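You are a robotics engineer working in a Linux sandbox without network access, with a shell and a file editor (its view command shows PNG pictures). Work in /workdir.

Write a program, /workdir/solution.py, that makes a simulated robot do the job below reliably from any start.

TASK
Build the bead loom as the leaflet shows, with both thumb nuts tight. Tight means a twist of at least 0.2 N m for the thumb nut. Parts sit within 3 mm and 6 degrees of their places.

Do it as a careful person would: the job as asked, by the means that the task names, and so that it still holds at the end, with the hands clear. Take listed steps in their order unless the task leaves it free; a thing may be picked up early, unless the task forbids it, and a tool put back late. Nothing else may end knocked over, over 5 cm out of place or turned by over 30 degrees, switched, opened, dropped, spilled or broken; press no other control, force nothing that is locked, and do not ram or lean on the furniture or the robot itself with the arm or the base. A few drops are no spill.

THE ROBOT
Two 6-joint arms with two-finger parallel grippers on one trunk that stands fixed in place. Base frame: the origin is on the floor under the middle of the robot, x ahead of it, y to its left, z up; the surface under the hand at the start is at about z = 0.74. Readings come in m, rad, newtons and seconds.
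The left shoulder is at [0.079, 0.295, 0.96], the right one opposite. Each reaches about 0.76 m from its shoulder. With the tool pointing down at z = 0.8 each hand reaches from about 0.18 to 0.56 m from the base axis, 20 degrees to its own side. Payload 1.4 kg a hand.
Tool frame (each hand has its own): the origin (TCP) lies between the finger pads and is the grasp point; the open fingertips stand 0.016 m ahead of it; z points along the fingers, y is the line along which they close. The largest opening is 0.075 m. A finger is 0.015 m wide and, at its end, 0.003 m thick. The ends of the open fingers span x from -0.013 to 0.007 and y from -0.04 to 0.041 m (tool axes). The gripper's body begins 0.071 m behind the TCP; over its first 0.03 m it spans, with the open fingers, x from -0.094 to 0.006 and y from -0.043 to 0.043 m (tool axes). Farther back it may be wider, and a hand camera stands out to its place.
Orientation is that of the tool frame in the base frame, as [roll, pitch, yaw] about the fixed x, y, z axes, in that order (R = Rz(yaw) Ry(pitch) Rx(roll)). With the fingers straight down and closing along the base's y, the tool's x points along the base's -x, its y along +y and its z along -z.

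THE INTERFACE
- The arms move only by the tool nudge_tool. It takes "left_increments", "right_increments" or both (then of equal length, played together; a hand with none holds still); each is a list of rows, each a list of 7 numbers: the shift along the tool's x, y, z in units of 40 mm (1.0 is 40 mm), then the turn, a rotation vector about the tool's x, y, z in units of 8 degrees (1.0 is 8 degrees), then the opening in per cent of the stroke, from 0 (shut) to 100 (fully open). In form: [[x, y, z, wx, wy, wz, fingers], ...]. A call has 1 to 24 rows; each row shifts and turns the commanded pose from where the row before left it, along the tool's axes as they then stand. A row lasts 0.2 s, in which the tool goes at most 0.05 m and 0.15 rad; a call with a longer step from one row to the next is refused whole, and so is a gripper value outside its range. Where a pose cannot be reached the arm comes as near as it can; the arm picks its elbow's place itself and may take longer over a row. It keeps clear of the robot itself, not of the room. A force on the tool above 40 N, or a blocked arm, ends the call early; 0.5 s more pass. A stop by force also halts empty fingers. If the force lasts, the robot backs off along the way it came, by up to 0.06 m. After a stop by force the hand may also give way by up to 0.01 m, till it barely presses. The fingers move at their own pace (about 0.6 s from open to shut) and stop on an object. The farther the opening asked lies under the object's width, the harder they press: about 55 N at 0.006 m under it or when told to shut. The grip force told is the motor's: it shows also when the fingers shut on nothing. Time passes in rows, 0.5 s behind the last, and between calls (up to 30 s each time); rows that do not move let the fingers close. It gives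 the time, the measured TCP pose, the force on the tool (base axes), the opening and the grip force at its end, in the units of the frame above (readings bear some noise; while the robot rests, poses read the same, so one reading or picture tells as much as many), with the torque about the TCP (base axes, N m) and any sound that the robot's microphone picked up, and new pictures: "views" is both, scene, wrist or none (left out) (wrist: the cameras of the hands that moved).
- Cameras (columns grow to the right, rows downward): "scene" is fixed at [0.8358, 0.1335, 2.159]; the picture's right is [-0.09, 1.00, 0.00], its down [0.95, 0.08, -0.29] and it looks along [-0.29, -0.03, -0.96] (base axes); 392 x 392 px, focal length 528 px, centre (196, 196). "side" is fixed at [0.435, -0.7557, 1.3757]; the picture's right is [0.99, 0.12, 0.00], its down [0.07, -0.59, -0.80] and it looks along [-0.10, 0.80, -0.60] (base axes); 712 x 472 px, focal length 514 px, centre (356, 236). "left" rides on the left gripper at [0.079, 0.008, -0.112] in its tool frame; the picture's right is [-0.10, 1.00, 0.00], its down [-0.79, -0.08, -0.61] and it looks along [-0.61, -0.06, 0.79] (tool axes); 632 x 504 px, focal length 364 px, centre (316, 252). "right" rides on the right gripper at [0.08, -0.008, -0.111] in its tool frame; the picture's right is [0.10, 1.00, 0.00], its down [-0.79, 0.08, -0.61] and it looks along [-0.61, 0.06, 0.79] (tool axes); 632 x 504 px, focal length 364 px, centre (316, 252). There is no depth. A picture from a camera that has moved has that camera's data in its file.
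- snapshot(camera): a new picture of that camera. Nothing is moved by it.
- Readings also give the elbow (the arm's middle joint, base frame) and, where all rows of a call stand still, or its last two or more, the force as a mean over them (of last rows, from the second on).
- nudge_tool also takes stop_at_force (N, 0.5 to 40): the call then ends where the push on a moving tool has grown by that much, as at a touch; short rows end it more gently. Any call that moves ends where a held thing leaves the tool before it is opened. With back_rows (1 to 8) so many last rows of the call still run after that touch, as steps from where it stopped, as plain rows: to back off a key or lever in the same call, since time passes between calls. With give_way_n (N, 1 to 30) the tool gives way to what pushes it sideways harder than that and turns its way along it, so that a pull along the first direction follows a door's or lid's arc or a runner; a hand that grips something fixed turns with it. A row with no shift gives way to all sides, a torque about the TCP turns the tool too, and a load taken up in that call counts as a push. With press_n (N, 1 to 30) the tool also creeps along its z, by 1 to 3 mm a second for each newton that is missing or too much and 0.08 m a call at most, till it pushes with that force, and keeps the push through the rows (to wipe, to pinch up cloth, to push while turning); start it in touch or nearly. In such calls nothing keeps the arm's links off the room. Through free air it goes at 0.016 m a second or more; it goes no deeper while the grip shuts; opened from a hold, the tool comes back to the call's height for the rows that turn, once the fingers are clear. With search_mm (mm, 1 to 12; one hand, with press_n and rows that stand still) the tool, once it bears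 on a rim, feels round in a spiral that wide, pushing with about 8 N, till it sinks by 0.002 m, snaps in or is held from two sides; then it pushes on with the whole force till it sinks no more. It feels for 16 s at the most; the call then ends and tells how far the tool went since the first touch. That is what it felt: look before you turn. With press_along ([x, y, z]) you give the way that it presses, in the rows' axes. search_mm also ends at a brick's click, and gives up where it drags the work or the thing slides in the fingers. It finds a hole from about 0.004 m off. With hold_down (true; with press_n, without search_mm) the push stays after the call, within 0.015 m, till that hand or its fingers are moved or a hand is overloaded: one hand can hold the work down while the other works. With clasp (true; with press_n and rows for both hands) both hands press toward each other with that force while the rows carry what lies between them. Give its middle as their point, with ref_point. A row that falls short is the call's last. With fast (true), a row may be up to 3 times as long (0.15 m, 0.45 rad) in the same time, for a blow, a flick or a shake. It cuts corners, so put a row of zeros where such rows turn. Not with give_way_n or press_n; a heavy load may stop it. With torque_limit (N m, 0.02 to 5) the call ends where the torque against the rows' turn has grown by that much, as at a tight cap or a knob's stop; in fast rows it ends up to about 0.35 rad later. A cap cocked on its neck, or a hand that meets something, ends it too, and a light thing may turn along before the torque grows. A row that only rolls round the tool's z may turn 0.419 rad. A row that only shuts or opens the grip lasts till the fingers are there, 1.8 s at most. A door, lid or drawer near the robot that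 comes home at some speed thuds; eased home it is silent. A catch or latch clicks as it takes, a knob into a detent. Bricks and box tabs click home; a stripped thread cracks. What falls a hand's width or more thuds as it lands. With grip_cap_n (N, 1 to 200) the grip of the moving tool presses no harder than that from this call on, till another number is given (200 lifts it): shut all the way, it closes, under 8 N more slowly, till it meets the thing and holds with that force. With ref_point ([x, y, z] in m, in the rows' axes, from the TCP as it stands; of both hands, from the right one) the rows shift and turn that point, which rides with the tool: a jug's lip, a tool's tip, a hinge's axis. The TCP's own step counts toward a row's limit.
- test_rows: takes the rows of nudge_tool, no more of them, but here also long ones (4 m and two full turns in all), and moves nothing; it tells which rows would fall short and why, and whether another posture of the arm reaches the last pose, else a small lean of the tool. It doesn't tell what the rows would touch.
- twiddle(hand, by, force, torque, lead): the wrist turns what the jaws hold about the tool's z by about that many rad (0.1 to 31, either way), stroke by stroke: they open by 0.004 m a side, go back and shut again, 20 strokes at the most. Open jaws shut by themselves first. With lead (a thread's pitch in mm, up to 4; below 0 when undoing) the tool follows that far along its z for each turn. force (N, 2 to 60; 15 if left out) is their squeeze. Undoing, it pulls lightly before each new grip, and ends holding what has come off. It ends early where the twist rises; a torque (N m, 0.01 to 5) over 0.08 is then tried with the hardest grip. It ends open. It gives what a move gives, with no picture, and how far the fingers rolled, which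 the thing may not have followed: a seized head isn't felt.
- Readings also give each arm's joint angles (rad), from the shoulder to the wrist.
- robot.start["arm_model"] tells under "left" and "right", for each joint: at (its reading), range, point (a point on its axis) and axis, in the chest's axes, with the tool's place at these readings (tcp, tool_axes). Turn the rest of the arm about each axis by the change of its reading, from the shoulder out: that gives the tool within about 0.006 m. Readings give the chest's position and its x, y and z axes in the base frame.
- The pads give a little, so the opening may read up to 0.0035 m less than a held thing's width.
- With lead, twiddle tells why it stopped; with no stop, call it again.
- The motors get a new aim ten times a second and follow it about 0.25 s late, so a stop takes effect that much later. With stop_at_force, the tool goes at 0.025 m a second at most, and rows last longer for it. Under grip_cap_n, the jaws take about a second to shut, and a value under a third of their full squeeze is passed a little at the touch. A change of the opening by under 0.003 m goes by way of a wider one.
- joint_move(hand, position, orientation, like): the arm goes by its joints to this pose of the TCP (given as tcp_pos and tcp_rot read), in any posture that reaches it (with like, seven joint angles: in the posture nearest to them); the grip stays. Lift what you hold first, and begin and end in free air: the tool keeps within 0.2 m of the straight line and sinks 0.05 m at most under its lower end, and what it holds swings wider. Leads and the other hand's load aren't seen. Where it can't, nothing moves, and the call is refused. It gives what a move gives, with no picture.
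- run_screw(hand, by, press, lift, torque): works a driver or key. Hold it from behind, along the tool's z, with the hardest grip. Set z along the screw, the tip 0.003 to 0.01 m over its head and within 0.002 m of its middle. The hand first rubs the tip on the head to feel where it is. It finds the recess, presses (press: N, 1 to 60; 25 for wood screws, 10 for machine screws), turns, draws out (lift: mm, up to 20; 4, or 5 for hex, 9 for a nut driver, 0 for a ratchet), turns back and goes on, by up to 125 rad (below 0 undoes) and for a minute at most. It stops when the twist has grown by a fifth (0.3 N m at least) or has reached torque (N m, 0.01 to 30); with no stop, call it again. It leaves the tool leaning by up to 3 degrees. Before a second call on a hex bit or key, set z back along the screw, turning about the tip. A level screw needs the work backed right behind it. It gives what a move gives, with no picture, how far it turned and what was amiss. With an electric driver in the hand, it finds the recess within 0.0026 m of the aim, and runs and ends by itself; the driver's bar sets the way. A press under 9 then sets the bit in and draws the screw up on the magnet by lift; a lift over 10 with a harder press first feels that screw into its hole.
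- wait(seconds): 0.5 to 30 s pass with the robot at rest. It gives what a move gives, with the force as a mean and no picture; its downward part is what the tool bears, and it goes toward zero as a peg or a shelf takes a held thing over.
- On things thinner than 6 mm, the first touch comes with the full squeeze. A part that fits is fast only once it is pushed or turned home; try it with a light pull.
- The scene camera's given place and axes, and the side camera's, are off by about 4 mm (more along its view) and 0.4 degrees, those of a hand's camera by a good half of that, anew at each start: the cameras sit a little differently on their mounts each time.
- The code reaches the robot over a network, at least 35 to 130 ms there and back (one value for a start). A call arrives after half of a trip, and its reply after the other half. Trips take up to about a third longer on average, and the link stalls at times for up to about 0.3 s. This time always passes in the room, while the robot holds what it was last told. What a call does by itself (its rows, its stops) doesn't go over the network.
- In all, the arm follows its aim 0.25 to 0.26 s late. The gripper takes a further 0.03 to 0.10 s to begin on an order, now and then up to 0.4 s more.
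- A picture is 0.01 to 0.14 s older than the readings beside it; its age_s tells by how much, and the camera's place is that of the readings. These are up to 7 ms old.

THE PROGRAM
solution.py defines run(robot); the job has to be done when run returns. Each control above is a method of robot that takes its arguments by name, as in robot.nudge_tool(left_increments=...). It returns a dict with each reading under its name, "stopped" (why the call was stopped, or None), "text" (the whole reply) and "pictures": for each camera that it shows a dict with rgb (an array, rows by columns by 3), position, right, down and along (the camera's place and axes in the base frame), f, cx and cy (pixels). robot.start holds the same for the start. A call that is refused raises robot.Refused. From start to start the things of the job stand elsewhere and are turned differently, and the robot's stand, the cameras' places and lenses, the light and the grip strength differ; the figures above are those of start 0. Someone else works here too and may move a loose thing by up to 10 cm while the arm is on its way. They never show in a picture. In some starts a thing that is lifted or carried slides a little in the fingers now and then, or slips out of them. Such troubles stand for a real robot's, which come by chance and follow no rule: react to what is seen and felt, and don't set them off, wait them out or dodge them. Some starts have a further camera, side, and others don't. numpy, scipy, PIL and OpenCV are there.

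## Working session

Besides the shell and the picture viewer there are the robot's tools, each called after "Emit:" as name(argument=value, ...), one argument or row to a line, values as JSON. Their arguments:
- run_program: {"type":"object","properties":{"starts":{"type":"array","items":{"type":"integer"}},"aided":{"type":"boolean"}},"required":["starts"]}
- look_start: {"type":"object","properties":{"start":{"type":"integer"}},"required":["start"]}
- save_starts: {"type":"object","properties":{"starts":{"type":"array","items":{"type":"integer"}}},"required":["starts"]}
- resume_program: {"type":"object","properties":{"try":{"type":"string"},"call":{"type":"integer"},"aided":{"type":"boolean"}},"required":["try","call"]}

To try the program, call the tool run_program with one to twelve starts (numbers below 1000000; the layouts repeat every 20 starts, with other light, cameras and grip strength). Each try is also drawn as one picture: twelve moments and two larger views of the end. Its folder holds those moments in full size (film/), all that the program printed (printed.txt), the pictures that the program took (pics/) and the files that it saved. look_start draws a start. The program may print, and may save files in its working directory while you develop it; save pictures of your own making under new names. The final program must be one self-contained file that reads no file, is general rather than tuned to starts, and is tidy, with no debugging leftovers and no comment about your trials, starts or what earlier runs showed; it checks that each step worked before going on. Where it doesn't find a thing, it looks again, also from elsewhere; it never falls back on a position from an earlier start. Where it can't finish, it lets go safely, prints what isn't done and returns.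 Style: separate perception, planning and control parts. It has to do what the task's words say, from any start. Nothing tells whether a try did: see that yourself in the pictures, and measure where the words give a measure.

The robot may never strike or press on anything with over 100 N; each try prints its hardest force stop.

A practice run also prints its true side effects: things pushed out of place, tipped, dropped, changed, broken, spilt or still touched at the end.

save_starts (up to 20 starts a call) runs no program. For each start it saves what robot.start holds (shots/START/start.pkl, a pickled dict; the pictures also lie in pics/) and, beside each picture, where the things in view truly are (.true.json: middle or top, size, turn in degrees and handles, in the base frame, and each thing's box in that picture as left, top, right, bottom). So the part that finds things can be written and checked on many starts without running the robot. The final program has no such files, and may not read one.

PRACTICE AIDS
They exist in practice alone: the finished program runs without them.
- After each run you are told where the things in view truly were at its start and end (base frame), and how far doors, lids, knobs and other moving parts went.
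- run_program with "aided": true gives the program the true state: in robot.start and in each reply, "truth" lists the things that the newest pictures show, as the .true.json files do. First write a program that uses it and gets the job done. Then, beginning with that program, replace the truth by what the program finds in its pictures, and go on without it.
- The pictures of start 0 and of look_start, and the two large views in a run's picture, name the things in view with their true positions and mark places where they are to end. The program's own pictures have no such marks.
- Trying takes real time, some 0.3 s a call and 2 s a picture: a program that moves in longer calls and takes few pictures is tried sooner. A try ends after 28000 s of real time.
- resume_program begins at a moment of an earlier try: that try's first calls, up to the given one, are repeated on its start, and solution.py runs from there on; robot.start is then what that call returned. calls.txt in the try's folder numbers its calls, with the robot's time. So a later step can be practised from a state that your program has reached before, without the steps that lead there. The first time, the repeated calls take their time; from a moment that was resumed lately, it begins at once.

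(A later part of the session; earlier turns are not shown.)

```bash
cd /workdir && cat src/p8_job.py
```

```text
# ==================================================================================================
# Control: looking, picking, inserting and tightening
# ==================================================================================================

class Worker:
    """The skills of both arms. Each one checks its result and raises Trouble if it did not work."""

    SEATED = 2.4
    TIGHT, STALLED = 0.52, 0.40  # torque readings in N m, which include the wrist's friction

    def __init__(self, robot):
        self.robot, self.world = robot, World()
        self.base, self.turned = self.world.base, Counter()
        self.arms = {hand: Arm(robot, hand) for hand in self.world.hands.values()}
        picture = robot.start["pictures"]["scene"]
        axes = np.transpose([picture["right"], picture["down"], picture["along"]])
        place = pose_of(Rotation.from_matrix(axes).as_matrix(), np.array(picture["position"]) * 1000)
        self.scene = Frame(self.world.filter, None, place, spread(6, 6, 10, 0.6, 0.6, 0.6))

    def note(self, *words):
        pass

    def view(self, arm):
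        pictures = arm.reply["pictures"] or self.robot.snapshot(camera=arm.name)["pictures"]
        return View(pictures[arm.name], arm.hand.camera)

    def see(self, arm, first=(), sure=()):
        """Updates the world from the arm's newest picture. The bodies in sure must not be missed in it."""
        view = self.view(arm)
        if self.base in sure and self.base.known:
            self.world.relocate(view)
        matches = self.world.observe(view, first)
        for body in sure:
            match = matches.get(body)
            if not body.known or match and match.count > 30 and match.score < World.GOOD_FIT:
                if body.parent is not arm.hand:
                    self.doubt(body, matches)
                raise Trouble(f"the {body.kind.name} is not where it was")
        return matches

    def doubt(self, body, matches):
        """Gives up the place of a body that did not show, or that of its holder if that did not either."""
        holder = matches.get(body.parent)
        (body.parent if body.parent and not (holder and holder.score > World.SURE_FIT) else body).lose()

    def travel(self, arm, goal, look=True):
        if arm.calls > 4:
            arm.reset()
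        arm.follow(route(self.world, arm.hand, goal), look)

    def park(self, arm):
        goal = parking_pose(arm.hand.side)
        if norm(arm.hand.pose[:3, 3] - goal[:3, 3]) > 45:
            self.travel(arm, goal, look=False)

    def use(self, hand):
        """The hand's arm, after the other one has made room."""
        for other, arm in self.arms.items():
            if other is not hand:
                self.park(arm)
        return self.arms[hand]

    def check_grip(self, arm):
        """Gives up a part that has left the fingers."""
        for body in self.world.held(arm.hand):
            if arm.opening > 0 or arm.hand.width < 4:
                body.lose()

    def look_from(self, hand, lookout, first=(), calibrate=False):
        """Looks at the table from a pose, also for what is missing there. Returns the matches."""
        arm = self.use(hand)
        arm.opening = arm.opening if self.world.held(hand) else FULL_OPENING
        try:
            self.travel(arm, lookout)
        except Trouble:
            self.check_grip(arm)
        if calibrate:
            self.world.calibrate(self.view(arm))
        matches = self.see(arm, first)
        Search(self.world, self.view(arm)).discover(body for body in self.world.missing() if body.origin is None)
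        return matches

    def look_from_above(self):
        """Looks for the large things with the fixed camera."""
        view = View(self.robot.snapshot(camera="scene")["pictures"]["scene"], self.scene)
        Search(self.world, view).discover([body for body in self.world.missing() if body.kind in (BASE, LEAFLET)])

    def survey(self):
        """Clears the view, then looks over the whole table, which also calibrates the arms."""
        for hand in sorted(self.arms, key=lambda hand: -hand.side * hand.pose[1, 3]):
            self.arms[hand].jump(joint_angles(hand.side, parking_pose(hand.side)))
        self.look_from_above()
        for hand in self.arms:
            for index, lookout in enumerate(lookouts(hand, LOOKOUTS)):
                self.look_from(hand, lookout, calibrate=index == 0)

    def search(self, body):
        """Looks for a missing body around its last place, if it had one, and then all over the table."""
        last = body.pose
        hint, may_have_fallen = np.r_[last[:2, 3], TABLE], body.kind in STANCES and last[2, 3] > 0
        views = [(hand, lookout) for hand in self.arms for lookout in lookouts(hand, LOOKOUTS + MORE_LOOKOUTS)]
        views.sort(key=lambda view: off_centre(view[1], hint))
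        for hand, lookout in close_views(self.world, hint) + views[:6] + sorted(views[6:], key=lambda view: view[0].side):
            self.look_from(hand, lookout)
            if may_have_fallen and not body.found:
                self.sweep(body, hand)
            if body.found:
                return
        body.local = last
        for arm in self.arms.values():
            self.park(arm)
        self.look_from_above()

    def sweep(self, body, hand):
        """Looks for a fallen part in the hand's picture. A find has to suit pictures from other sides as well."""
        sweeps, eye = [Sweep(self.world, self.view(self.arms[hand]), body.kind)], hand.camera.pose[:3, 3]
        hints = [Sighting(0, pose, False) for pose in (body.pose, body.origin) if pose is not None]
        finds = best_first(weigh(sweeps, guess) for guess in [*hints, *sweeps[0].guesses()])[:6]
        self.note("sweep", body.kind.name, finds[0].score, finds[0].pose[:3, 3])
        if finds[0].score < 0.52:
            return
        middle = carry(finds[0].pose, body.kind.middle)
        views = [(hand, lookout) for hand, lookout in close_views(self.world, middle)
                 if unit(carry(lookout, CAMERA_PLACE) - middle) @ unit(eye - middle) < np.cos(15 * DEG)]
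        for hand, lookout in views[:2]:
            self.look_from(hand, lookout)
            if body.found:
                return
            sweeps.append(Sweep(self.world, self.view(self.arms[hand]), body.kind))
            finds += best_first(weigh(sweeps[-1:], guess) for guess in sweeps[-1].guesses(middle))[:4]
        find = best_first(weigh(sweeps, guess) for guess in hints + finds)[0]
        self.note("SWEEP", body.kind.name, find.score, carry(find.pose, body.kind.middle), find.pose[:3, 2], find.pose[:3, 0], find.flat, len(sweeps))
        if find.score > 0.5:
            body.put_at(find.pose, find.flat)

    def inspect(self, bodies):
        """Looks at parts on the base from several sides, and gives up those that do not show."""
        scores = {body: [] for body in bodies}
        for hand, lookout in close_views(self.world, self.base.pose[:3, 3] + 40 * Z):
            for body, match in self.look_from(hand, lookout, [self.base, *bodies]).items():
                if body in scores and match and match.count > 30:
                    scores[body].append(match.score)
            self.note("inspect", [(body.kind.name, np.round(found, 2).tolist()) for body, found in scores.items()])
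            if all(max(found, default=0) > World.SURE_FIT for found in scores.values()):
                break
        for body, found in scores.items():
            if max(found, default=1) < World.GOOD_FIT:
                body.lose()

    def aim_at(self, arm, goal, run_up, point, tolerance, bodies):
        """Brings the tool to goal(), as seen, until a point of its frame is within tolerance sideways."""
        arm.reset()
        for attempt in range(5):
            arm.settle(goal(), shift(*run_up) @ goal())
            self.see(arm, bodies, bodies)
            miss = carry(arm.hand.pose, point) - carry(goal(), point)
            turned = norm(to_twist(inverse(goal()) @ arm.hand.pose)[3:])
            self.note("aim", miss, turned / DEG)
            if norm(miss[:2]) < tolerance * (1 + 0.2 * attempt) and abs(miss[2]) < 3 and turned < 1.5 * DEG:
                break

    def grip(self, plan):
        """Shuts the fingers on a part."""
        arm, body, grasp = self.use(plan.hand), plan.body, plan.grasp
        bodies = [body.parent, body] if body.parent else [body]
        way, planned = upward(body.pose @ grasp.tool), body.pose

        def above(height):
            return shift(*way * height) @ body.pose @ grasp.tool

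        arm.opening = min(grasp.width + 2 * plan.gap, FULL_OPENING)
        self.travel(arm, within_reach(arm.hand, above(grasp.depth + 35)))
        self.see(arm, bodies, [body])
        if norm(carry(planned, body.kind.hull) - carry(body.pose, body.kind.hull)).max() > 18:
            raise Trouble(f"the {body.kind.name} has moved")
        self.aim_at(arm, lambda: above(grasp.depth + 5), 10 * way, 8 * Z, 1.5, bodies)
        for _ in range(3):
            arm.glide(above(0), look=True)
            self.see(arm, bodies)
            miss = (arm.hand.pose - above(0))[:3, 3]
            self.note("at grasp", miss)
            if norm(miss[:2]) < 2.5 and miss[2] < 2:
                break
        arm.relax()
        arm.set_opening(0, grip_cap_n=200)
        if abs(arm.hand.width - grasp.width + 1) > 3.5:
            raise Trouble(f"the fingers closed to {arm.hand.width:.0f} mm on a {body.kind.name}")

    def pick(self, plan):
        arm, body = self.arms[plan.hand], plan.body
        self.grip(plan)
        self.world.take(body, arm.hand)
        arm.glide(shift(z=22) @ arm.hand.pose, look=True)
        self.see(arm, [body], [body])
        self.note("in hand", to_twist(plan.grasp.tool @ body.local) * [1, 1, 1, 57, 57, 57], arm.hand.width)

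    def put_down(self, body, pose):
        """Lays a part on the table."""
        arm = self.use(body.parent)
        self.travel(arm, within_reach(arm.hand, shift(z=25) @ pose @ inverse(body.local)))
        self.see(arm, [body])
        tool = pose @ inverse(body.local)
        arm.glide(shift(z=-3) @ tool, 3, push=1.0)
        arm.relax()
        arm.set_opening(arm.hand.width + 12)
        body.put_on_table(shift(*(arm.hand.pose - tool)[:2, 3]) @ pose)
        arm.withdraw(30, look=True)
        self.see(arm, [body], [body])

    def drag(self, plan, goal):
        """Slides the base by its pegs."""
        arm, base = self.arms[plan.hand], self.base
        self.grip(plan)
        hold = inverse(base.pose) @ arm.hand.pose
        for pose in between(base.pose, goal, 1 + int(separation(base.pose, goal, 150) / 50)):
            arm.glide(pose @ hold, 3, look=True)
            base.put_on_table(levelled(arm.hand.pose @ inverse(hold)))
            self.see(arm, [base], [base])
            self.note("dragged", to_twist(inverse(pose) @ base.pose) * [1, 1, 1, 57, 57, 57], arm.reply.get("truth"))
        arm.relax()
        arm.set_opening(FULL_OPENING)
        arm.withdraw(35, look=True)
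        self.see(arm, [base], [base])

    def rake(self, plan):
        """Draws a part nearer with the tips of the shut fingers, after which it has to be found anew."""
        arm, body = self.use(plan.hand), plan.body
        local = inverse(body.pose) @ plan.tool

        def above(height):
            return shift(z=height) @ body.pose @ local

        arm.opening = 0
        self.travel(arm, within_reach(arm.hand, above(40)))
        self.see(arm, [body], [body])
        self.aim_at(arm, lambda: above(12), 10 * Z, 16 * Z, 2.0, [body])
        arm.glide(above(-2), 3, push=1.5)
        self.note("rake from", (arm.hand.pose - above(0))[:3, 3])
        arm.glide(shift(*plan.pull) @ above(-3), 4, look=True, push=1.5)
        self.note("rake to", (arm.hand.pose - above(0))[:3, 3])
        body.local = shift(*plan.pull) @ body.pose
        body.lose()
        self.see(arm)
        arm.withdraw(40)

    def insert(self, body, seat, local):
        """Carries a part over its seat, feels it home into this pose on the base and lets go."""
        arm, base = self.use(body.parent), self.base

        def above(height):
            return base.pose @ shift(z=height) @ local @ inverse(body.local)

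        def height():
            self.see(arm, [base, body])
            self.note("at", to_twist(inverse(base.pose @ local) @ body.pose) * [1, 1, 1, 57, 57, 57])
            return (body.pose - base.pose @ local)[2, 3]

        inward = base.pose[:3, 0] * -np.sign(local[0, 3]) * (8 if body.kind is BAR else 0)
        self.travel(arm, within_reach(arm.hand, shift(*2 * inward) @ above(seat.depth + 20)))
        self.see(arm, [base, body], [base, body])
        tip = carry(body.local, Z * (-TENON if body.kind is CHEEK else 0))
        for _ in range(3):
            self.aim_at(arm, lambda: above(seat.depth + 3.5), 10 * Z + inward, tip, 1.1, [base, body])
            if self.sink(arm, above, height, seat.depth):
                break
            arm.glide(above(seat.depth + 8))
        else:
            raise Trouble(f"the {body.kind.name} does not go into its place")
        arm.relax()
        arm.set_opening(arm.hand.width + 9)
        self.world.seat(body, base, local)
        arm.withdraw(30, look=True)
        self.see(arm, [base, body], [body])
        self.note("seated", to_twist(inverse(base.pose @ local) @ body.pose) * [1, 1, 1, 57, 57, 57])
        if not is_seated(self.world, body, seat):
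            self.inspect([body])
        if body.known and not is_seated(self.world, body, seat):
            body.put_on_things(body.pose)
            raise Trouble(f"the {body.kind.name} sits askew")

    def sink(self, arm, above, height, depth):
        """Lowers a part from over its first touch, wiggling where it catches. Tells whether it is seated."""
        now, stuck = depth + 3.5, 0
        for _ in range(11):
            before = now
            if stuck:
                self.note("wiggle")
                arm.wiggle(above(now), 1 + 2.5 * stuck, 30 * stuck, 2.5)
                now = height()
                stuck = (stuck + 1) * (now > before - 2.5)
            else:
                goal = max(depth - 5.5 if now > depth - 2 else now - 14, -2)
                arm.glide(above(goal), 4, look=True, push=1.0 * (goal < 0 and now < depth - 2))
                now = height()
                stuck = int(now > max(goal, 0) + 3 or now > before - 1.5)
            if now < (min(2 * self.SEATED, depth / 3) if stuck > 1 else self.SEATED):
                return True
            if stuck > 3:
                break
        return False

    def tighten(self, nut, seat):
        """Runs a nut down with light strokes, in which the fingers slip once it is snug, then tightens it."""
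        base, local = self.base, shift(z=-THREAD) @ seat.local
        strokes = choose_strokes(self.world, nut, base.pose @ local)
        if not strokes:
            raise Trouble("no hand has room to turn the nut")
        hand, tilt, headings = strokes
        arm, first, middle, last = self.use(hand), headings[0], headings[len(headings) // 2], headings[-1]
        self.note("strokes", hand.name, tilt, first, last)

        def at(heading):
            return nut_tool(base.pose @ local, heading, tilt)

        def swing(start, end, lifts=(0,), **options):
            angles = start + (end - start) * eased(2 + int(abs(end - start) / 14))
            poses = [shift(z=lift) @ at(start) for lift in lifts[1:]] + [shift(z=lifts[-1]) @ at(a) for a in angles]
            arm.follow(np.array([hand.readings_at(pose) for pose in poses]), rest=2, fast=True, **options)

        arm.opening = NUT_OPENING
        self.travel(arm, within_reach(hand, shift(z=40) @ at(middle)))
        self.see(arm, [base, nut], [base, nut])
        self.aim_at(arm, lambda: shift(z=NUT_LIFT) @ at(middle), 10 * Z, 8 * Z, 1.5, [base])
        heading, snug = middle, False
        for stroke in range(int(4000 / (first - last))):
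            lifts = np.linspace(0, NUT_LIFT, 4)[0 if stroke else -1:]
            swing(heading, first, lifts, look=True, opening=NUT_OPENING)
            self.see(arm, [base], [base])
            if arm.calls > 16:
                arm.reset()
            miss = (hand.pose - shift(z=NUT_LIFT) @ at(first))[:3, 3]
            arm.glide(at(first), 7)
            self.note("stroke", self.turned[nut], miss, (hand.pose - at(first))[:3, 3], arm.reply.get("truth"))
            if snug or self.turned[nut] > 360 * THREAD - 60 and stroke % 2 == 0:
                heading, snug = self.wrench(arm, at, first, last), False
                if heading is None:
                    break
            else:
                try:
                    swing(first, last, opening=0, grip_cap_n=8)
                    snug = arm.twist() > 0.15
                except Trouble:
                    snug = True
                heading = min(headings, key=lambda angle: norm(to_twist(inverse(at(angle)) @ hand.pose)[3:]))
                self.note("   end", heading, (hand.pose - at(heading))[:3, 3], arm.twist() * 100, hand.width)
                if abs(hand.width - 25.5) > 3.5:
                    raise Trouble("the fingers lost the nut")
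            self.turned[nut] += first - (heading or last)
            nut.put(base, shift(z=max(0, THREAD - self.turned[nut] / 360)) @ local,
                    spread(0.3, 0.3, 1.5, 0.5, 0.5, 0), spread(0, 0, 3, 0, 0, 0))
        else:
            raise Trouble("the nut does not get tight")
        arm.relax()
        arm.set_opening(NUT_OPENING)
        nut.put(base, local, spread(0.3, 0.3, 1, 0.5, 0.5, 0), spread(0, 0, 3, 0, 0, 0))
        arm.withdraw(30, look=True)
        self.see(arm, [base, nut])
        self.note("nut at", (nut.pose - base.pose @ local)[:3, 3], arm.reply.get("truth"))

    def wrench(self, arm, at, heading, last):
        """Turns the nut by small steps with a hard grip. Returns None once it is tight, else the heading reached."""
        arm.relax()
        arm.set_opening(0, grip_cap_n=200)
        if abs(arm.hand.width - 25) > 3.5:
            raise Trouble("the fingers missed the nut")
        before, twists = self.base.pose, [0.0]
        while heading > last:
            heading -= 10 if twists[-1] < 0.25 else 4
            arm.follow(np.array([arm.hand.readings_at(at(heading))]), look=twists[-1] > 0.3, push=2.0, rest=2)
            twists.append(arm.twist())
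            if twists[-2] > 0.3:
                self.see(arm, [self.base])
            spun = -to_twist(inverse(before) @ self.base.pose)[5] / DEG
            self.note("step", heading, twists[-1] * 100, spun, arm.reply.get("truth"))
            if sum(twists[-2:]) / 2 > (self.STALLED if spun > 3 else self.TIGHT) or spun > 8:
                return None
        arm.relax()
        return heading


# ==================================================================================================
# The job
# ==================================================================================================

class Job:
    """Goes through the steps of the leaflet, and sets each one right before going on."""

    ATTEMPTS, REMOTE = 12, 612

    def __init__(self, robot):
        self.worker = Worker(robot)
        self.world, self.seats, self.parts, self.tight = self.worker.world, [], {}, set()
        self.setbacks, self.vain_searches, self.shifts, self.insertions = (Counter() for _ in range(4))

    def is_filled(self, index):
        return index in self.parts and self.parts[index].parent is self.world.base

    def is_done(self, index):
        return self.is_filled(index) and (self.seats[index].kind is not NUT or self.parts[index] in self.tight)

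    def undone(self):
        return [index for index in range(len(self.seats)) if not self.is_done(index)]

    def locate(self, bodies):
        """Looks for all that is missing, and harder for these bodies if none is known. Returns the known ones."""
        for body in self.world.missing():
            needed = not any(part.known for part in bodies) and any(body in (part, part.parent) for part in bodies)
            if not body.found and self.vain_searches[body] < (3 if needed else 1):
                self.worker.search(body)
                self.vain_searches[body] += not body.found
        if not any(body.known for body in bodies):
            raise Trouble(f"the {bodies[0].kind.name} is nowhere to be seen")
        return [body for body in bodies if body.known]

    def draw_base_near(self):
        base = self.world.base
        if remoteness(base.pose) > self.REMOTE and self.shifts[base] < 4 and (drag := choose_drag(self.world)):
            self.shifts[base] += 1
            self.worker.note("drag", drag[0].hand.name, drag[0].cost, drag[1][:2])
            self.worker.drag(*drag)

    def fetch(self, spare, empty):
        """Takes a part for the first of the empty seats. One that lies awkwardly is only put in a better place."""
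        part, plan = choose_pick(self.world, spare, empty[:len(spare)], self.setbacks)
        cost, stage = plan.cost if plan else np.inf, None
        if cost > RELAY and self.shifts[part] < 6:
            picks = pick_plans(self.world, part).values()
            easiest = min((pick.cost for pick in picks), default=np.inf)
            rake = easiest > RELAY and not part.parent and self.shifts[part] < 3 and choose_rake(self.world, part)
            if rake and rake.cost + RELAY < easiest:
                self.shifts[part] += 1
                self.worker.note("rake", part.kind.name, cost, rake.hand.name, rake.cost, rake.pull)
                return self.worker.rake(rake)
            staged = choose_stage(self.world, part, picks, empty[0])
            if staged and staged.cost < cost:
                plan, stage = staged.plan, staged.pose
                self.shifts[part] += 1
        if not plan:
            part.lose()
            raise Trouble(f"the {part.kind.name} cannot be brought to its place")
        self.worker.note("plan", part.kind.name, plan.hand.name, plan.cost, plan.gap, plan.grasp.width)
        self.setbacks[plan.key] += 0.6
        self.insertions[part] = 0
        self.worker.pick(plan)
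        if stage is not None:
            self.worker.note("stage", stage[:3, 3])
            self.worker.put_down(part, stage)

    def lay_aside(self, part, seat=None):
        """Puts a part from a hand on the table, if it can be, so that it may be taken to the seat from there."""
        grasp = Grasp(inverse(part.local), part.parent.width, 0, 0)
        plans = [Plan(0, part.parent, part, grasp, 6, None)]
        staged = seat and choose_stage(self.world, part, plans, seat) or choose_stage(self.world, part, plans, None)
        if staged:
            self.worker.put_down(part, staged.pose)

    def fill(self, index):
        """Brings a seat nearer to being filled: by taking a part, by moving one, or by putting it in."""
        seat, world = self.seats[index], self.world
        self.locate([world.base])
        spare = self.locate([body for body in world.bodies if body.kind is seat.kind and body.parent is not world.base])
        self.parts = {k: body for k, body in self.parts.items() if self.is_filled(k)}
        for body in spare:
            if not body.parent and is_seated(world, body, seat):
                self.parts[index] = body
                return world.seat(body, world.base, inverse(world.base.pose) @ body.pose)
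        for body in world.in_hands():
            if body not in spare:
                self.lay_aside(body)
        if not world.in_hands():
            self.draw_base_near()
            empty = [other for k, other in enumerate(self.seats) if other.kind is seat.kind and k not in self.parts]
            self.fetch([body for body in spare if body.origin is not None] or spare, empty)
        for part in set(world.in_hands()) & set(spare):
            local = choose_place(world, part, seat)
            self.insertions[part] += 1
            if local is None or self.insertions[part] % 3 == 0:
                self.lay_aside(part, seat)
            else:
                self.parts[index] = part
                self.worker.insert(part, seat, local)

    def step(self, index):
        if not self.is_filled(index):
            self.fill(index)
        if self.is_filled(index) and not self.is_done(index):
            self.locate([self.world.base])
            self.worker.tighten(self.parts[index], self.seats[index])
            self.tight.add(self.parts[index])
        if not self.undone():
            self.worker.inspect([part for part in self.parts.values() if part.kind in (ROLLER, REED, TEAL, RED)])

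    def recover(self):
        """Finds out which hands still hold a part, opens the others and raises them all."""
        for hand, arm in self.worker.arms.items():
            self.worker.check_grip(arm)
            if hand.pose[2, 3] < TABLE + 130:
                arm.relax()
                if not self.world.held(hand):
                    arm.set_opening(hand.width + 10 * (arm.opening == 0))
                arm.withdraw(45)

    def build(self):
        self.worker.survey()
        self.locate([self.world.base])
        self.world.mark_borders()
        self.seats, attempts, shaken = seats(self.world.base.pose), Counter(), False
        while self.undone() and attempts[index := self.undone()[0]] < self.ATTEMPTS:
            attempts[index] += 1
            try:
                if shaken:
                    self.recover()
                shaken = True
                self.step(index)
                shaken = False
                self.worker.note("done", index)
            except Trouble as trouble:
                self.worker.note("TROUBLE", trouble)
                print(f"Setback: {trouble}.")

    def finish(self):
        """Lets go of everything, moves the hands clear and reports."""
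        with suppress(Trouble):
            self.recover()
            for part in self.world.in_hands():
                self.lay_aside(part)
        for arm in self.worker.arms.values():
            with suppress(Trouble):
                self.worker.park(arm)
        undone = [self.seats[index].kind.name for index in self.undone()] if self.seats else ["everything"]
        print("Not done: " + ", ".join(undone) if undone else "The loom is built and both nuts are tight.")


def run(robot):
    job = Job(robot)
    try:
        job.build()
    except Trouble as trouble:
        print(f"Giving up: {trouble}.")
    finally:
        job.finish()
```

```bash
cd /workdir && cat src/p6_plan.py
```

```text
# ==================================================================================================
# Planning: where the parts go, how they are grasped and along which way they are carried
# ==================================================================================================

Seat = namedtuple("Seat", "kind local depth")  # a pose on the base, and the height over it of the first touch
Grasp = namedtuple("Grasp", "tool width depth cost")  # the tool's pose on the part, and the height that frees it
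Plan = namedtuple("Plan", "cost hand body grasp gap key")  # gap is the room by each finger; key names the plan
Stage = namedtuple("Stage", "cost plan pose")  # a way to take a part, and a pose to put it down in
Rake = namedtuple("Rake", "cost hand body tool pull")

NUT_OPENING, NUT_LIFT, THREAD = 37.0, 19.0, 6.3
RELAY = 7  # the cost of laying a part down and taking it again
TILTS, BACK_TILTS = (0, 10, 20, 30, 38, 45, 51), (-15, -27, -35)
# Places from which the left hand surveys the table: x, y, z, heading and tilt.
LOOKOUTS = [(340, 130, 1010, -10, 15), (250, 110, 990, -25, 6), (380, 70, 980, -55, 15),
            (420, 200, 990, -20, 28), (420, 430, 995, 12, 25), (275, 440, 1000, 20, 6), (285, 390, 990, -55, 5)]
MORE_LOOKOUTS = [(270, 500, 990, 55, 8), (440, 470, 960, 35, 25), (450, 300, 970, 0, 30), (300, 300, 970, -20, 4),
                 (440, 130, 960, -25, 30), (400, 100, 950, -45, 15), (260, 60, 950, -45, 4)]


def parking_pose(side):
    return shift(230, 500 * side, 1000) @ aim(45 * side, 6)


def lookouts(hand, places):
    return [shift(x, hand.side * y, z) @ aim(hand.side * heading, tilt) for x, y, z, heading, tilt in places]


def off_centre(tool, point):
    """A measure of how badly the camera of a tool at this pose sees a point past the fingers."""
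    sight = carry(inverse(tool), point) - CAMERA_PLACE
    return np.arccos(unit(sight) @ unit(np.array([-0.3, 0, 1]))) + norm(sight) / 800


def close_views(world, point, count=3):
    """Hands and tool poses that show a point well, each from another side."""
    target, views = CAMERA_PLACE + 280 * unit(np.array([-0.35, 0, 1])), []
    angles = np.array(list(itertools.product(range(-120, 121, 20), (0, 12, 24, 36, 48))))
    tools = np.array([shift(*point) @ aim(heading, tilt) @ shift(*-target) for heading, tilt in angles])
    costs = (angles[:, 1] / 25) ** 2 + np.maximum(26 - world.clearance(tools, gripper_points(FULL_OPENING)), 0)
    costs = np.array([costs + strain(hand, tools) for hand in world.hands.values()])
    while len(views) < count and costs.min() < 12:
        row, column = np.unravel_index(costs.argmin(), costs.shape)
        views.append((list(world.hands.values())[row], tools[column]))
        costs[:, np.abs(angles[:, 0] - angles[column, 0]) < 50] = np.inf
    return views


def seats(base_pose):
    """The places of all parts in the order of the leaflet; far cheeks come before near ones."""
    left = np.sign(base_pose[1, 0]) or 1
    far = np.sign(base_pose[0, 1]) or 1
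    ends, across = (left, -left), turn(Z, np.pi / 2)

    def at(end, x, y, z):
        return shift(end * x, y, BASE_TOP + z) @ turn(Z, np.pi * (end < 0))

    return ([Seat(CHEEK, at(end, MORTISE_X, row * MORTISE_Y, 0.4), 12.5) for end in ends for row in (far, -far)]
            + [Seat(BAR, at(end, STUD_X, 0, 12.9) @ across, 22.5) for end in ends]
            + [Seat(NUT, at(end, STUD_X, 0, 22.7 + THREAD), 7.0) for end in ends]
            + [Seat(ROLLER, at(end, MORTISE_X + 21.1, 0, 34.2) @ across, 25.0) for end in ends]
            + [Seat(REED, at(end, MORTISE_X - 15, 0, 61.3) @ across, 17.0) for end in ends]
            + [Seat(kind, at(end, PEG_X, 0, 0.5), 31.5) for kind, end in zip((TEAL, RED), ends)])


def is_seated(world, body, seat):
    """Tells whether a part is within 3 mm and 6 degrees of its seat; a nut may be anywhere on the thread."""
    kind, local = body.kind, inverse(world.base.pose @ seat.local) @ body.pose
    offset, axis = carry(local, kind.middle) - kind.middle, X if kind.axis is None else kind.axis
    offset[2] -= np.clip(offset[2], -THREAD, 0) * (kind is NUT)
    cosine = axis @ local[:3, :3] @ axis
    cosine = min(cosine if kind in (CHEEK, NUT) else abs(cosine), local[2, 2] if kind.axis is None else 1)
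    return norm(offset) < 3 and cosine > np.cos(6 * DEG)


def grasp_at(point, heading, tilt, width, top, cost=0.0):
    """The fingertips reach down to this point of a part whose top is at that height."""
    tips = 8 * np.cos(tilt * DEG) + 6.5 * abs(np.sin(tilt * DEG))
    tool = shift(*point) @ turn(Z, heading * DEG) @ shift(z=tips) @ aim(0, tilt) @ shift(-0.5, 0, -8)
    return Grasp(tool, width, top - point[2], cost + ((tilt - 15) / 25) ** 2)


def fallen_grasps(stance, point, level, headings, width, top, tilts=TILTS + BACK_TILTS):
    """Grasps on a part that lies in this stance, with the fingertips at that level by one of its points."""
    grasps = [grasp_at((*carry(stance, point)[:2], level), heading, tilt, width, top)
              for heading in headings for tilt in tilts]
    return [grasp._replace(tool=inverse(stance) @ grasp.tool, cost=2 + grasp.cost / 4) for grasp in grasps]


def rod_grasps(radius):
    return [grasp_at((x, 0, z), 0, tilt, 2 * radius, radius, abs(x) / 20 + (z > -5))
            for x in (-22, -10, 0, 10) for z in (-8, -4) for tilt in TILTS]


GRASPS = {
    BASE: [grasp_at((0, 7 * np.sin(tilt * DEG), 22), 90, tilt, 2 * PEG_X + 7, PEG_TOP) for tilt in TILTS],
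    CHEEK: [grasp_at((-15, 0, 52), heading, tilt, 30, 72) for heading in (90, -90) for tilt in TILTS]
    + [grasp_at((-12, 0, 42), heading, tilt, 12, 72, 1.5) for heading in (0, 180) for tilt in TILTS]
    + [grasp for stance in STANCES[CHEEK][1:] for grasp in fallen_grasps(stance, (-15, 0, 62), 2, (90, -90), 30, 12)],
    BAR: [grasp_at((x, 0, 2), 0, tilt, 22, BAR_HEIGHT, abs(x) / 30) for x in (-22, -14, -7, 0, 7) for tilt in TILTS],
    ROLLER: rod_grasps(11),
    REED: rod_grasps(6),
    NUT: [grasp_at((0, 0, 2.5), 0, tilt, 26, NUT_HEIGHT) for tilt in TILTS]
    + [grasp_at((x, 0, 2.5), 0, 51, 26, NUT_HEIGHT, -x / 2) for x in (-4, -7)]
    + fallen_grasps(STANCES[NUT][1], (0, 0, 8), 6, (0, 180), 26, 26)
    + fallen_grasps(STANCES[NUT][2], (0, 0, 8), 2, (0,), 26, NUT_HEIGHT, (38, 45)),
    TEAL: [grasp_at((0, 0, 17), 0, tilt, 34, 36) for tilt in TILTS]
    + [grasp_at((x, 0, 20), 0, 57, 34, 36, -x / 2) for x in (0, -5, -9)]
    + fallen_grasps(STANCES[TEAL][1], (0, 0, 20), 9, (0, 180), 34, 34),
}
GRASPS[RED] = GRASPS[TEAL]


def symmetries(kind):
    """The turns that leave a part looking the same, and what each costs in a grasp."""
    count = 1 if kind is CHEEK else 24 if kind.axis is Z else 2
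    rolls = (0, 15, -15, 30, -30, 45, -45) if kind.axis is X else (0,)
    flips = [SAME, shift(*2 * kind.middle) @ turn(X, np.pi)] if kind in (TEAL, RED) else [SAME]
    choices = list(itertools.product(flips, range(count), rolls))
    turns = np.array([flip @ turn(Z, 2 * np.pi * k / count) @ turn(X, roll * DEG) for flip, k, roll in choices])
    return turns, np.array([(roll / 20) ** 2 for _, _, roll in choices])


def upward(tool):
    """The steepest direction in which open fingers leave a part without brushing it."""
    return unit(Z - tool[:3, 1] * tool[2, 1])


def gripper_points(opening):
    """Points on the fingers, the palm and the camera, in the tool's frame."""
    points = []
    for z in (16, 12, 8, 3, -2, -8, -15, -22, -30, -38, -46, -54, -62):
        low, thick = (np.interp(-z, -FINGER[:, 0], column) for column in FINGER.T[1:])
        for x in np.linspace(low, FINGER_BACK, 3 + int(-low / 9)):
            points += [(x, side * (opening / 2 + y), z) for side in (1, -1) for y in (0, thick)]
    points += itertools.product(*(np.linspace(*span, count) for span, count in zip(PALM, (7, 7, 2))))
    points += [(x, y, z) for x, z in CAMERA_OUTLINE for y in np.linspace(-28, 28, 6)]
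    return np.array(points, float)


def crowding(gaps):
    return np.where(gaps > 1, (np.maximum(9 - gaps, 0) / 3) ** 2, np.inf)


def strain(hand, tools):
    """How awkward each tool pose is for the arm; infinite where it is out of reach."""
    q = hand.parent.true_angles(tools) - hand.parent.terms[:6]
    margin = np.minimum(q - JOINT_LOW, JOINT_HIGH - q).min(-1)
    bend = q[..., 2] - np.arctan2(FOREARM[1], FOREARM[0])
    cost = (np.maximum(0.9 - bend, 0) / 0.3) ** 2 + (np.maximum(0.6 - bend, 0) / 0.12) ** 2
    cost += (np.maximum(0.4 - margin, 0) / 0.15) ** 2 + 0.1 * q[..., 5] ** 2 + 2 * (q[..., 4] - np.pi / 2) ** 2
    return np.where((margin > 0.08) & (bend > 0.22), cost, np.inf)


def pose_costs(hand, tools, rise):
    return (strain(hand, tools) + strain(hand, shift(z=rise) @ tools)) / 2


def grasp_costs(world, kind, poses, tool, opening, rise, without):
    """For each hand, and each of these poses of a part, the cost of having the tool at that pose on it."""
    tools, target = poses @ tool, carry(inverse(tool), kind.middle)
    reach = np.array([pose_costs(hand, tools, rise) for hand in world.hands.values()])
    usable = np.isfinite(reach).any(0)
    if usable.any():
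        hidden = world.clearance(tools[usable], np.linspace(CAMERA_PLACE, target, 24)[:-3], without) < 0
        reach[:, usable] += crowding(world.clearance(tools[usable], gripper_points(opening), without)) + 1.5 * hidden
    return reach


def cheapest(plans):
    return min((plan for plan in plans if plan.cost < np.inf), key=lambda plan: plan.cost, default=None)


def pick_plans(world, body):
    """For each hand and grasp, the best way to take a part where it is.

    Where the fingers find no room, their tips may wedge in between the part and what it lies against.
    """
    turns, extra = symmetries(body.kind)
    plans, without = {}, [body] * (body.kind is not BASE)
    for gap, penalty in ((8, 0), (5, 1.5), (2.5, 6), (-2, 15)):
        if gap < 5 and any(plan.cost < penalty for plan in plans.values()):
            break
        for index, grasp in enumerate(GRASPS[body.kind]):
            opening, rise = grasp.width + 2 * gap, grasp.depth + 22
            costs = grasp_costs(world, body.kind, body.pose @ turns, grasp.tool, opening, rise, without)
            for hand, row in zip(world.hands.values(), costs + extra + penalty + grasp.cost):
                if row.min() < plans.get((hand, index), (np.inf,))[0]:
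                    turned = grasp._replace(tool=turns[row.argmin()] @ grasp.tool)
                    plans[hand, index] = Plan(row.min(), hand, body, turned, max(gap, 2.5), (body, hand, index))
    return plans


def place_costs(world, seat, without):
    """For each hand and grasp, the cost of putting a part into a seat. A cheek held from its face may swivel."""
    turns, extra = symmetries(seat.kind)
    poses, result = world.base.pose @ seat.local @ turns, {}
    for index, grasp in enumerate(GRASPS[seat.kind]):
        costs = grasp_costs(world, seat.kind, poses, grasp.tool, grasp.width + 6, seat.depth + 20, without)
        costs += 2 * extra + 20 * (seat.kind is CHEEK and grasp.tool[2, 2] > -0.6)
        result.update({(hand, index): row.min() for hand, row in zip(world.hands.values(), costs)})
    return result


def choose_pick(world, bodies, open_seats, setbacks):
    """Shares like parts out among their seats. Returns the part for the first seat, and its plan or None.

    setbacks holds an extra cost for the plans that have been tried.
    """
    picks = [pick_plans(world, body) for body in bodies]
    table = [[cheapest(plan._replace(cost=plan.cost + places[key] + setbacks[plan.key]) for key, plan in plans.items())
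              for plans in picks] for places in (place_costs(world, seat, bodies) for seat in open_seats)]
    costs = np.array([[min(plan.cost, 60) if plan else 60 for plan in row] for row in table])
    chosen = linear_sum_assignment(costs * np.linspace(1.05, 1, len(costs))[:, None])[1][0]
    return bodies[chosen], table[0][chosen] if costs[0, chosen] < 60 else None


def choose_place(world, body, seat):
    """The best of the like poses on the base for a part in a hand, or None."""
    hand, (turns, extra) = body.parent, symmetries(body.kind)
    tools = world.base.pose @ seat.local @ turns @ inverse(body.local)
    costs = pose_costs(hand, tools, seat.depth + 20) + 4 * tools[:, 2, 1] ** 2 / 0.1
    gaps = world.clearance(tools, gripper_points(hand.width + 6), [body])
    costs += crowding(np.where(gaps > -3, np.maximum(gaps, 1.1), gaps))
    sight = np.linspace(CAMERA_PLACE, carry(body.local, body.kind.middle), 24)[:-3]
    costs += 1.5 * (world.clearance(tools, sight, [body]) < 0)
    return seat.local @ turns[costs.argmin()] if np.isfinite(costs.min()) else None


def free_spots(world, body, count=5):
    """Places on the table, well apart and in easy reach, with room to put a part down."""
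    spots = np.mgrid[300:561:20, -460:461:20, TABLE:TABLE + 1].reshape(3, -1).T
    ring = np.array([(*point, 6) for radius in (10, 30, 50, 70, 90) for point in circle(radius, radius // 3)])
    poses = np.array([shift(*spot) for spot in spots])
    room = sum(world.clearance(poses, ring[norm(ring[:, :2]) < radius], [body]) > 8 for radius in (35, 55, 75, 95))
    merits = 100 * room - np.abs(spots[:, 0] - 430) - np.abs(np.abs(spots[:, 1]) - 150) / 4
    merits, chosen = merits * (world.overhang(spots) < -body.kind.radius / 2 - 15), []
    while len(chosen) < count and merits.max() > body.kind.radius:
        chosen.append(spots[merits.argmax()])
        merits[norm(spots - chosen[-1]) < 90] = 0
    return chosen


def staging_poses(world, body):
    """Poses in all of a part's stances in which it has room on the table."""
    kind = body.kind
    lies = [turn(Z, heading * DEG) @ shift(*-carry(stance, kind.middle)[:2]) @ stance for stance in STANCES[kind]
            for heading in range(0, 360, 360 if is_round(kind, stance) else 30)]
    poses = np.reshape([shift(*spot) @ lie for spot in free_spots(world, body) for lie in lies], (-1, 4, 4))
    return poses[world.clearance(shift(z=3) @ poses, kind.shape.edges[::3, 0], [body]) > 8]


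def choose_stage(world, body, plans, seat):
    """The best of these ways to hold a part for laying it down, or None.

    If a seat is given, the part has to get there afterwards, at once or by being laid down once more.
    """
    kind, (turns, extra), hands = body.kind, symmetries(body.kind), list(world.hands.values())
    poses = staging_poses(world, body)[:, None] @ turns
    if not len(poses):
        return None

    def costs(grasp):
        found = grasp_costs(world, kind, poses.reshape(-1, 4, 4), grasp.tool, grasp.width + 12, 30, [body])
        return found.reshape(len(hands), *poses.shape[:2]) + extra

    onward, stages = np.zeros(len(poses)), []
    if seat:
        places = place_costs(world, seat, [body])
        seating = np.array([[[places[hand, index]] for hand in hands] for index in range(len(GRASPS[kind]))])
        holding = np.array([costs(grasp).min(2) + grasp.cost for grasp in GRASPS[kind]])
        relaying = (holding + (holding + seating).min((0, 1))).min(2, keepdims=True) + RELAY
        onward = (holding + np.minimum(seating, relaying)).min((0, 1))
    for plan in sorted(plans, key=lambda plan: plan.cost)[:20]:
        table = plan.cost + costs(plan.grasp)[hands.index(plan.hand)] + onward[:, None]
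        stages.append(Stage(table.min() + RELAY, plan, poses.reshape(-1, 4, 4)[table.argmin()]))
    return cheapest(stages)


def remoteness(base_pose):
    """How far the farthest cheek's place is from the shoulder nearer to it."""
    towers = carry(base_pose, [(110 * end, MORTISE_Y * row, 0) for end in (1, -1) for row in (1, -1)])
    return np.min([norm((towers - shoulder(side))[:, :2]) for side in (1, -1)], axis=0).max()


def choose_drag(world):
    """A grasp on the pegs, and a pose in better reach to which the base can slide, or None."""
    base, without = world.base, [world.base] + world.held(world.base)
    outline = base.kind.shape.edges[:, 0]
    outline, goals = outline[outline[:, 2] == 0][::3] + 6 * Z, []
    for x, y, angle in itertools.product(range(-160, 1, 20), range(-100, 101, 20), range(-90, 91, 10)):
        goal = shift(x, y) @ base.pose @ turn(Z, angle * DEG)
        cost = max(remoteness(goal), 540) + 50 * goal[0, 0] ** 2 + 0.1 * separation(base.pose, goal, 100)
        if remoteness(goal) < remoteness(base.pose) - 15 and world.overhang(carry(goal, outline)).max() < 25:
            goals.append((cost, goal))

    def dragging(plan, tools):
        gaps = world.clearance(tools, gripper_points(plan.grasp.width), without)
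        return plan._replace(cost=plan.cost + (strain(plan.hand, tools) + crowding(gaps - 12)).max())

    plans = pick_plans(world, base).values()
    for _, goal in sorted(goals, key=lambda item: item[0]):
        path = np.array(between(base.pose, goal, 8))
        if world.clearance(path[-1:], outline, without)[0] > 12 and world.clearance(path, outline, without).min() > 10:
            if plan := cheapest(dragging(plan, path @ plan.grasp.tool) for plan in plans):
                return plan, goal
    return None


def choose_rake(world, body):
    """The best way for shut fingers to reach over a low part's far edge and draw it nearer, or None.

    A round part slides off a finger unless its flat side faces the pull.
    """
    corners, points, rakes = carry(body.pose, body.kind.hull), gripper_points(0), []
    sides, top = ConvexHull(corners[:, :2]).equations, corners[:, 2].max()
    ends, rolls = ((0,), (90, -90)) if body.kind.axis is Z else ((-30, 30), (0, 45, -45, 70, -70, 90, -90))
    leans = list(itertools.product(range(20, 71, 5), rolls))
    for hand, end, veer in itertools.product(world.hands.values(), ends, (0, 15, -15, 30, -30)):
        spot = carry(body.pose, body.kind.middle + end * X)
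        x, y, _ = spot - shoulder(hand.side)
        heading = turn(Z, np.arctan2(y, x) + veer * DEG)
        way = heading[:3, 0]
        edge = np.min(-(sides @ [*spot[:2], 1]) / np.maximum(sides[:, :2] @ way[:2], 1e-6))
        tip, tools = np.r_[spot[:2], top - 7] + (edge + 6) * way, []
        for lean, roll in leans:
            tool = heading @ turn(Y, -lean * DEG) @ turn(Z, roll * DEG) @ DOWN
            tools.append(shift(*tip - min(carry(tool, points[points[:, 2] > 15]), key=lambda point: point[2])) @ tool)
        tools = np.array(tools)
        costs = pose_costs(hand, tools, 22) + (veer / 30) ** 2 + (np.array(leans)[:, 0] / 30) ** 2
        costs += crowding(world.clearance(tools, points, [body]))
        for length in (25, 45, 65):
            moved = shift(*-length * way)
            astray = world.overhang(carry(moved, spot)) > max(world.overhang(spot), 10)
            if astray or world.clearance(moved[None], corners + 3 * Z, [body])[0] < 4:
                break
            costs += crowding(world.clearance(moved @ tools, points, [body])) / 2
            rakes.append(Rake(costs.min() - length / 10, hand, body, tools[costs.argmin()], -length * way))
    return cheapest(rakes)


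def nut_tool(axis, heading, tilt):
    """The tool's pose on a nut that is anywhere on the thread over this seat."""
    return axis @ grasp_at((0, 0, 4.5), heading, tilt, 26, NUT_HEIGHT).tool


def choose_strokes(world, nut, axis):
    """The hand, the tilt and the run of headings for the best clockwise stroke on a nut, or None.

    The fingers are shut during a stroke, open at its ends, and lifted on their way back.
    """
    headings, strokes = np.arange(540, -1, -5), []
    for tilt in (0, 10, 15, 20, 25, 30, 35):
        tools = np.array([nut_tool(axis, heading, tilt) for heading in headings])
        shut, wide, lifted = (world.clearance(shift(z=lift) @ tools, gripper_points(opening), [nut])
                              for opening, lift in ((26, 0), (NUT_OPENING, 0), (NUT_OPENING, NUT_LIFT)))
        for hand in world.hands.values():
            costs = pose_costs(hand, tools, NUT_LIFT + 5)
            usable = (shut > 3.5) & (lifted > 6) & (costs < 4)
            for first, last in itertools.combinations(np.flatnonzero(usable & (wide > 4.5)), 2):
                run = slice(first, last + 1)
                if 8 < last - first < 37 and usable[run].all():
                    room = min(shut[run].min(), wide[first], wide[last], 7)
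                    strokes.append((min(last - first, 32) - 4 * costs[run].mean() + 3 * room, hand, tilt, headings[run]))
    return max(strokes, key=lambda stroke: stroke[0])[1:] if strokes else None


def eased(count):
    """Fractions of a way, one a row, that start and end slowly."""
    fractions = np.arange(1, count + 1) / count
    return fractions - 0.11 * np.sin(2 * np.pi * fractions)


def within_reach(hand, tool):
    """The pose, drawn toward the shoulder as far as the arm needs."""
    inward = unit((shoulder(hand.side) - tool[:3, 3]) * [1, 1, 0])
    tools = np.array([shift(*inward * step) @ tool for step in np.arange(0, 200, 2)])
    return tools[np.isfinite(strain(hand, tools)).argmax()]


def between(first, last, count):
    """Poses along the straight way from one pose to another, the first left out."""
    twist = to_twist(inverse(first) @ last)
    return [first @ from_twist(twist * k / count) for k in range(1, count + 1)]


def route(world, hand, goal):
    """Joint readings, one set a row, that lead up, across at the lowest safe height and down to the goal."""
    held = world.held(hand)
    points = np.vstack([gripper_points(hand.width)] + [carry(body.local, body.kind.hull) for body in held])
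    best = None
    for height in np.arange(55, 260, 25):
        tops = [shift(z=max(0, TABLE + height - carry(pose, points)[:, 2].min())) @ pose for pose in (hand.pose, goal)]
        up, down = ([hand.readings_at(within_reach(hand, pose))
                     for pose in [end] + between(end, top, int(np.ceil((top - end)[2, 3] / 25)))]
                    for end, top in zip((hand.pose, goal), tops))
        across = up[-1] + (down[-1] - up[-1]) * eased(1 + int(np.abs(down[-1] - up[-1]).max() / 0.075))[:, None]
        tools = np.array([hand.pose_at(q) for q in [up[-1], *across]])
        gap = world.clearance(tools, points, held).min()
        if best is None or gap > best[0] + 3:
            best = gap, np.array([*up[1:], *across, *down[-2::-1]])
        if gap >= 25:
            break
    return best[1]
```

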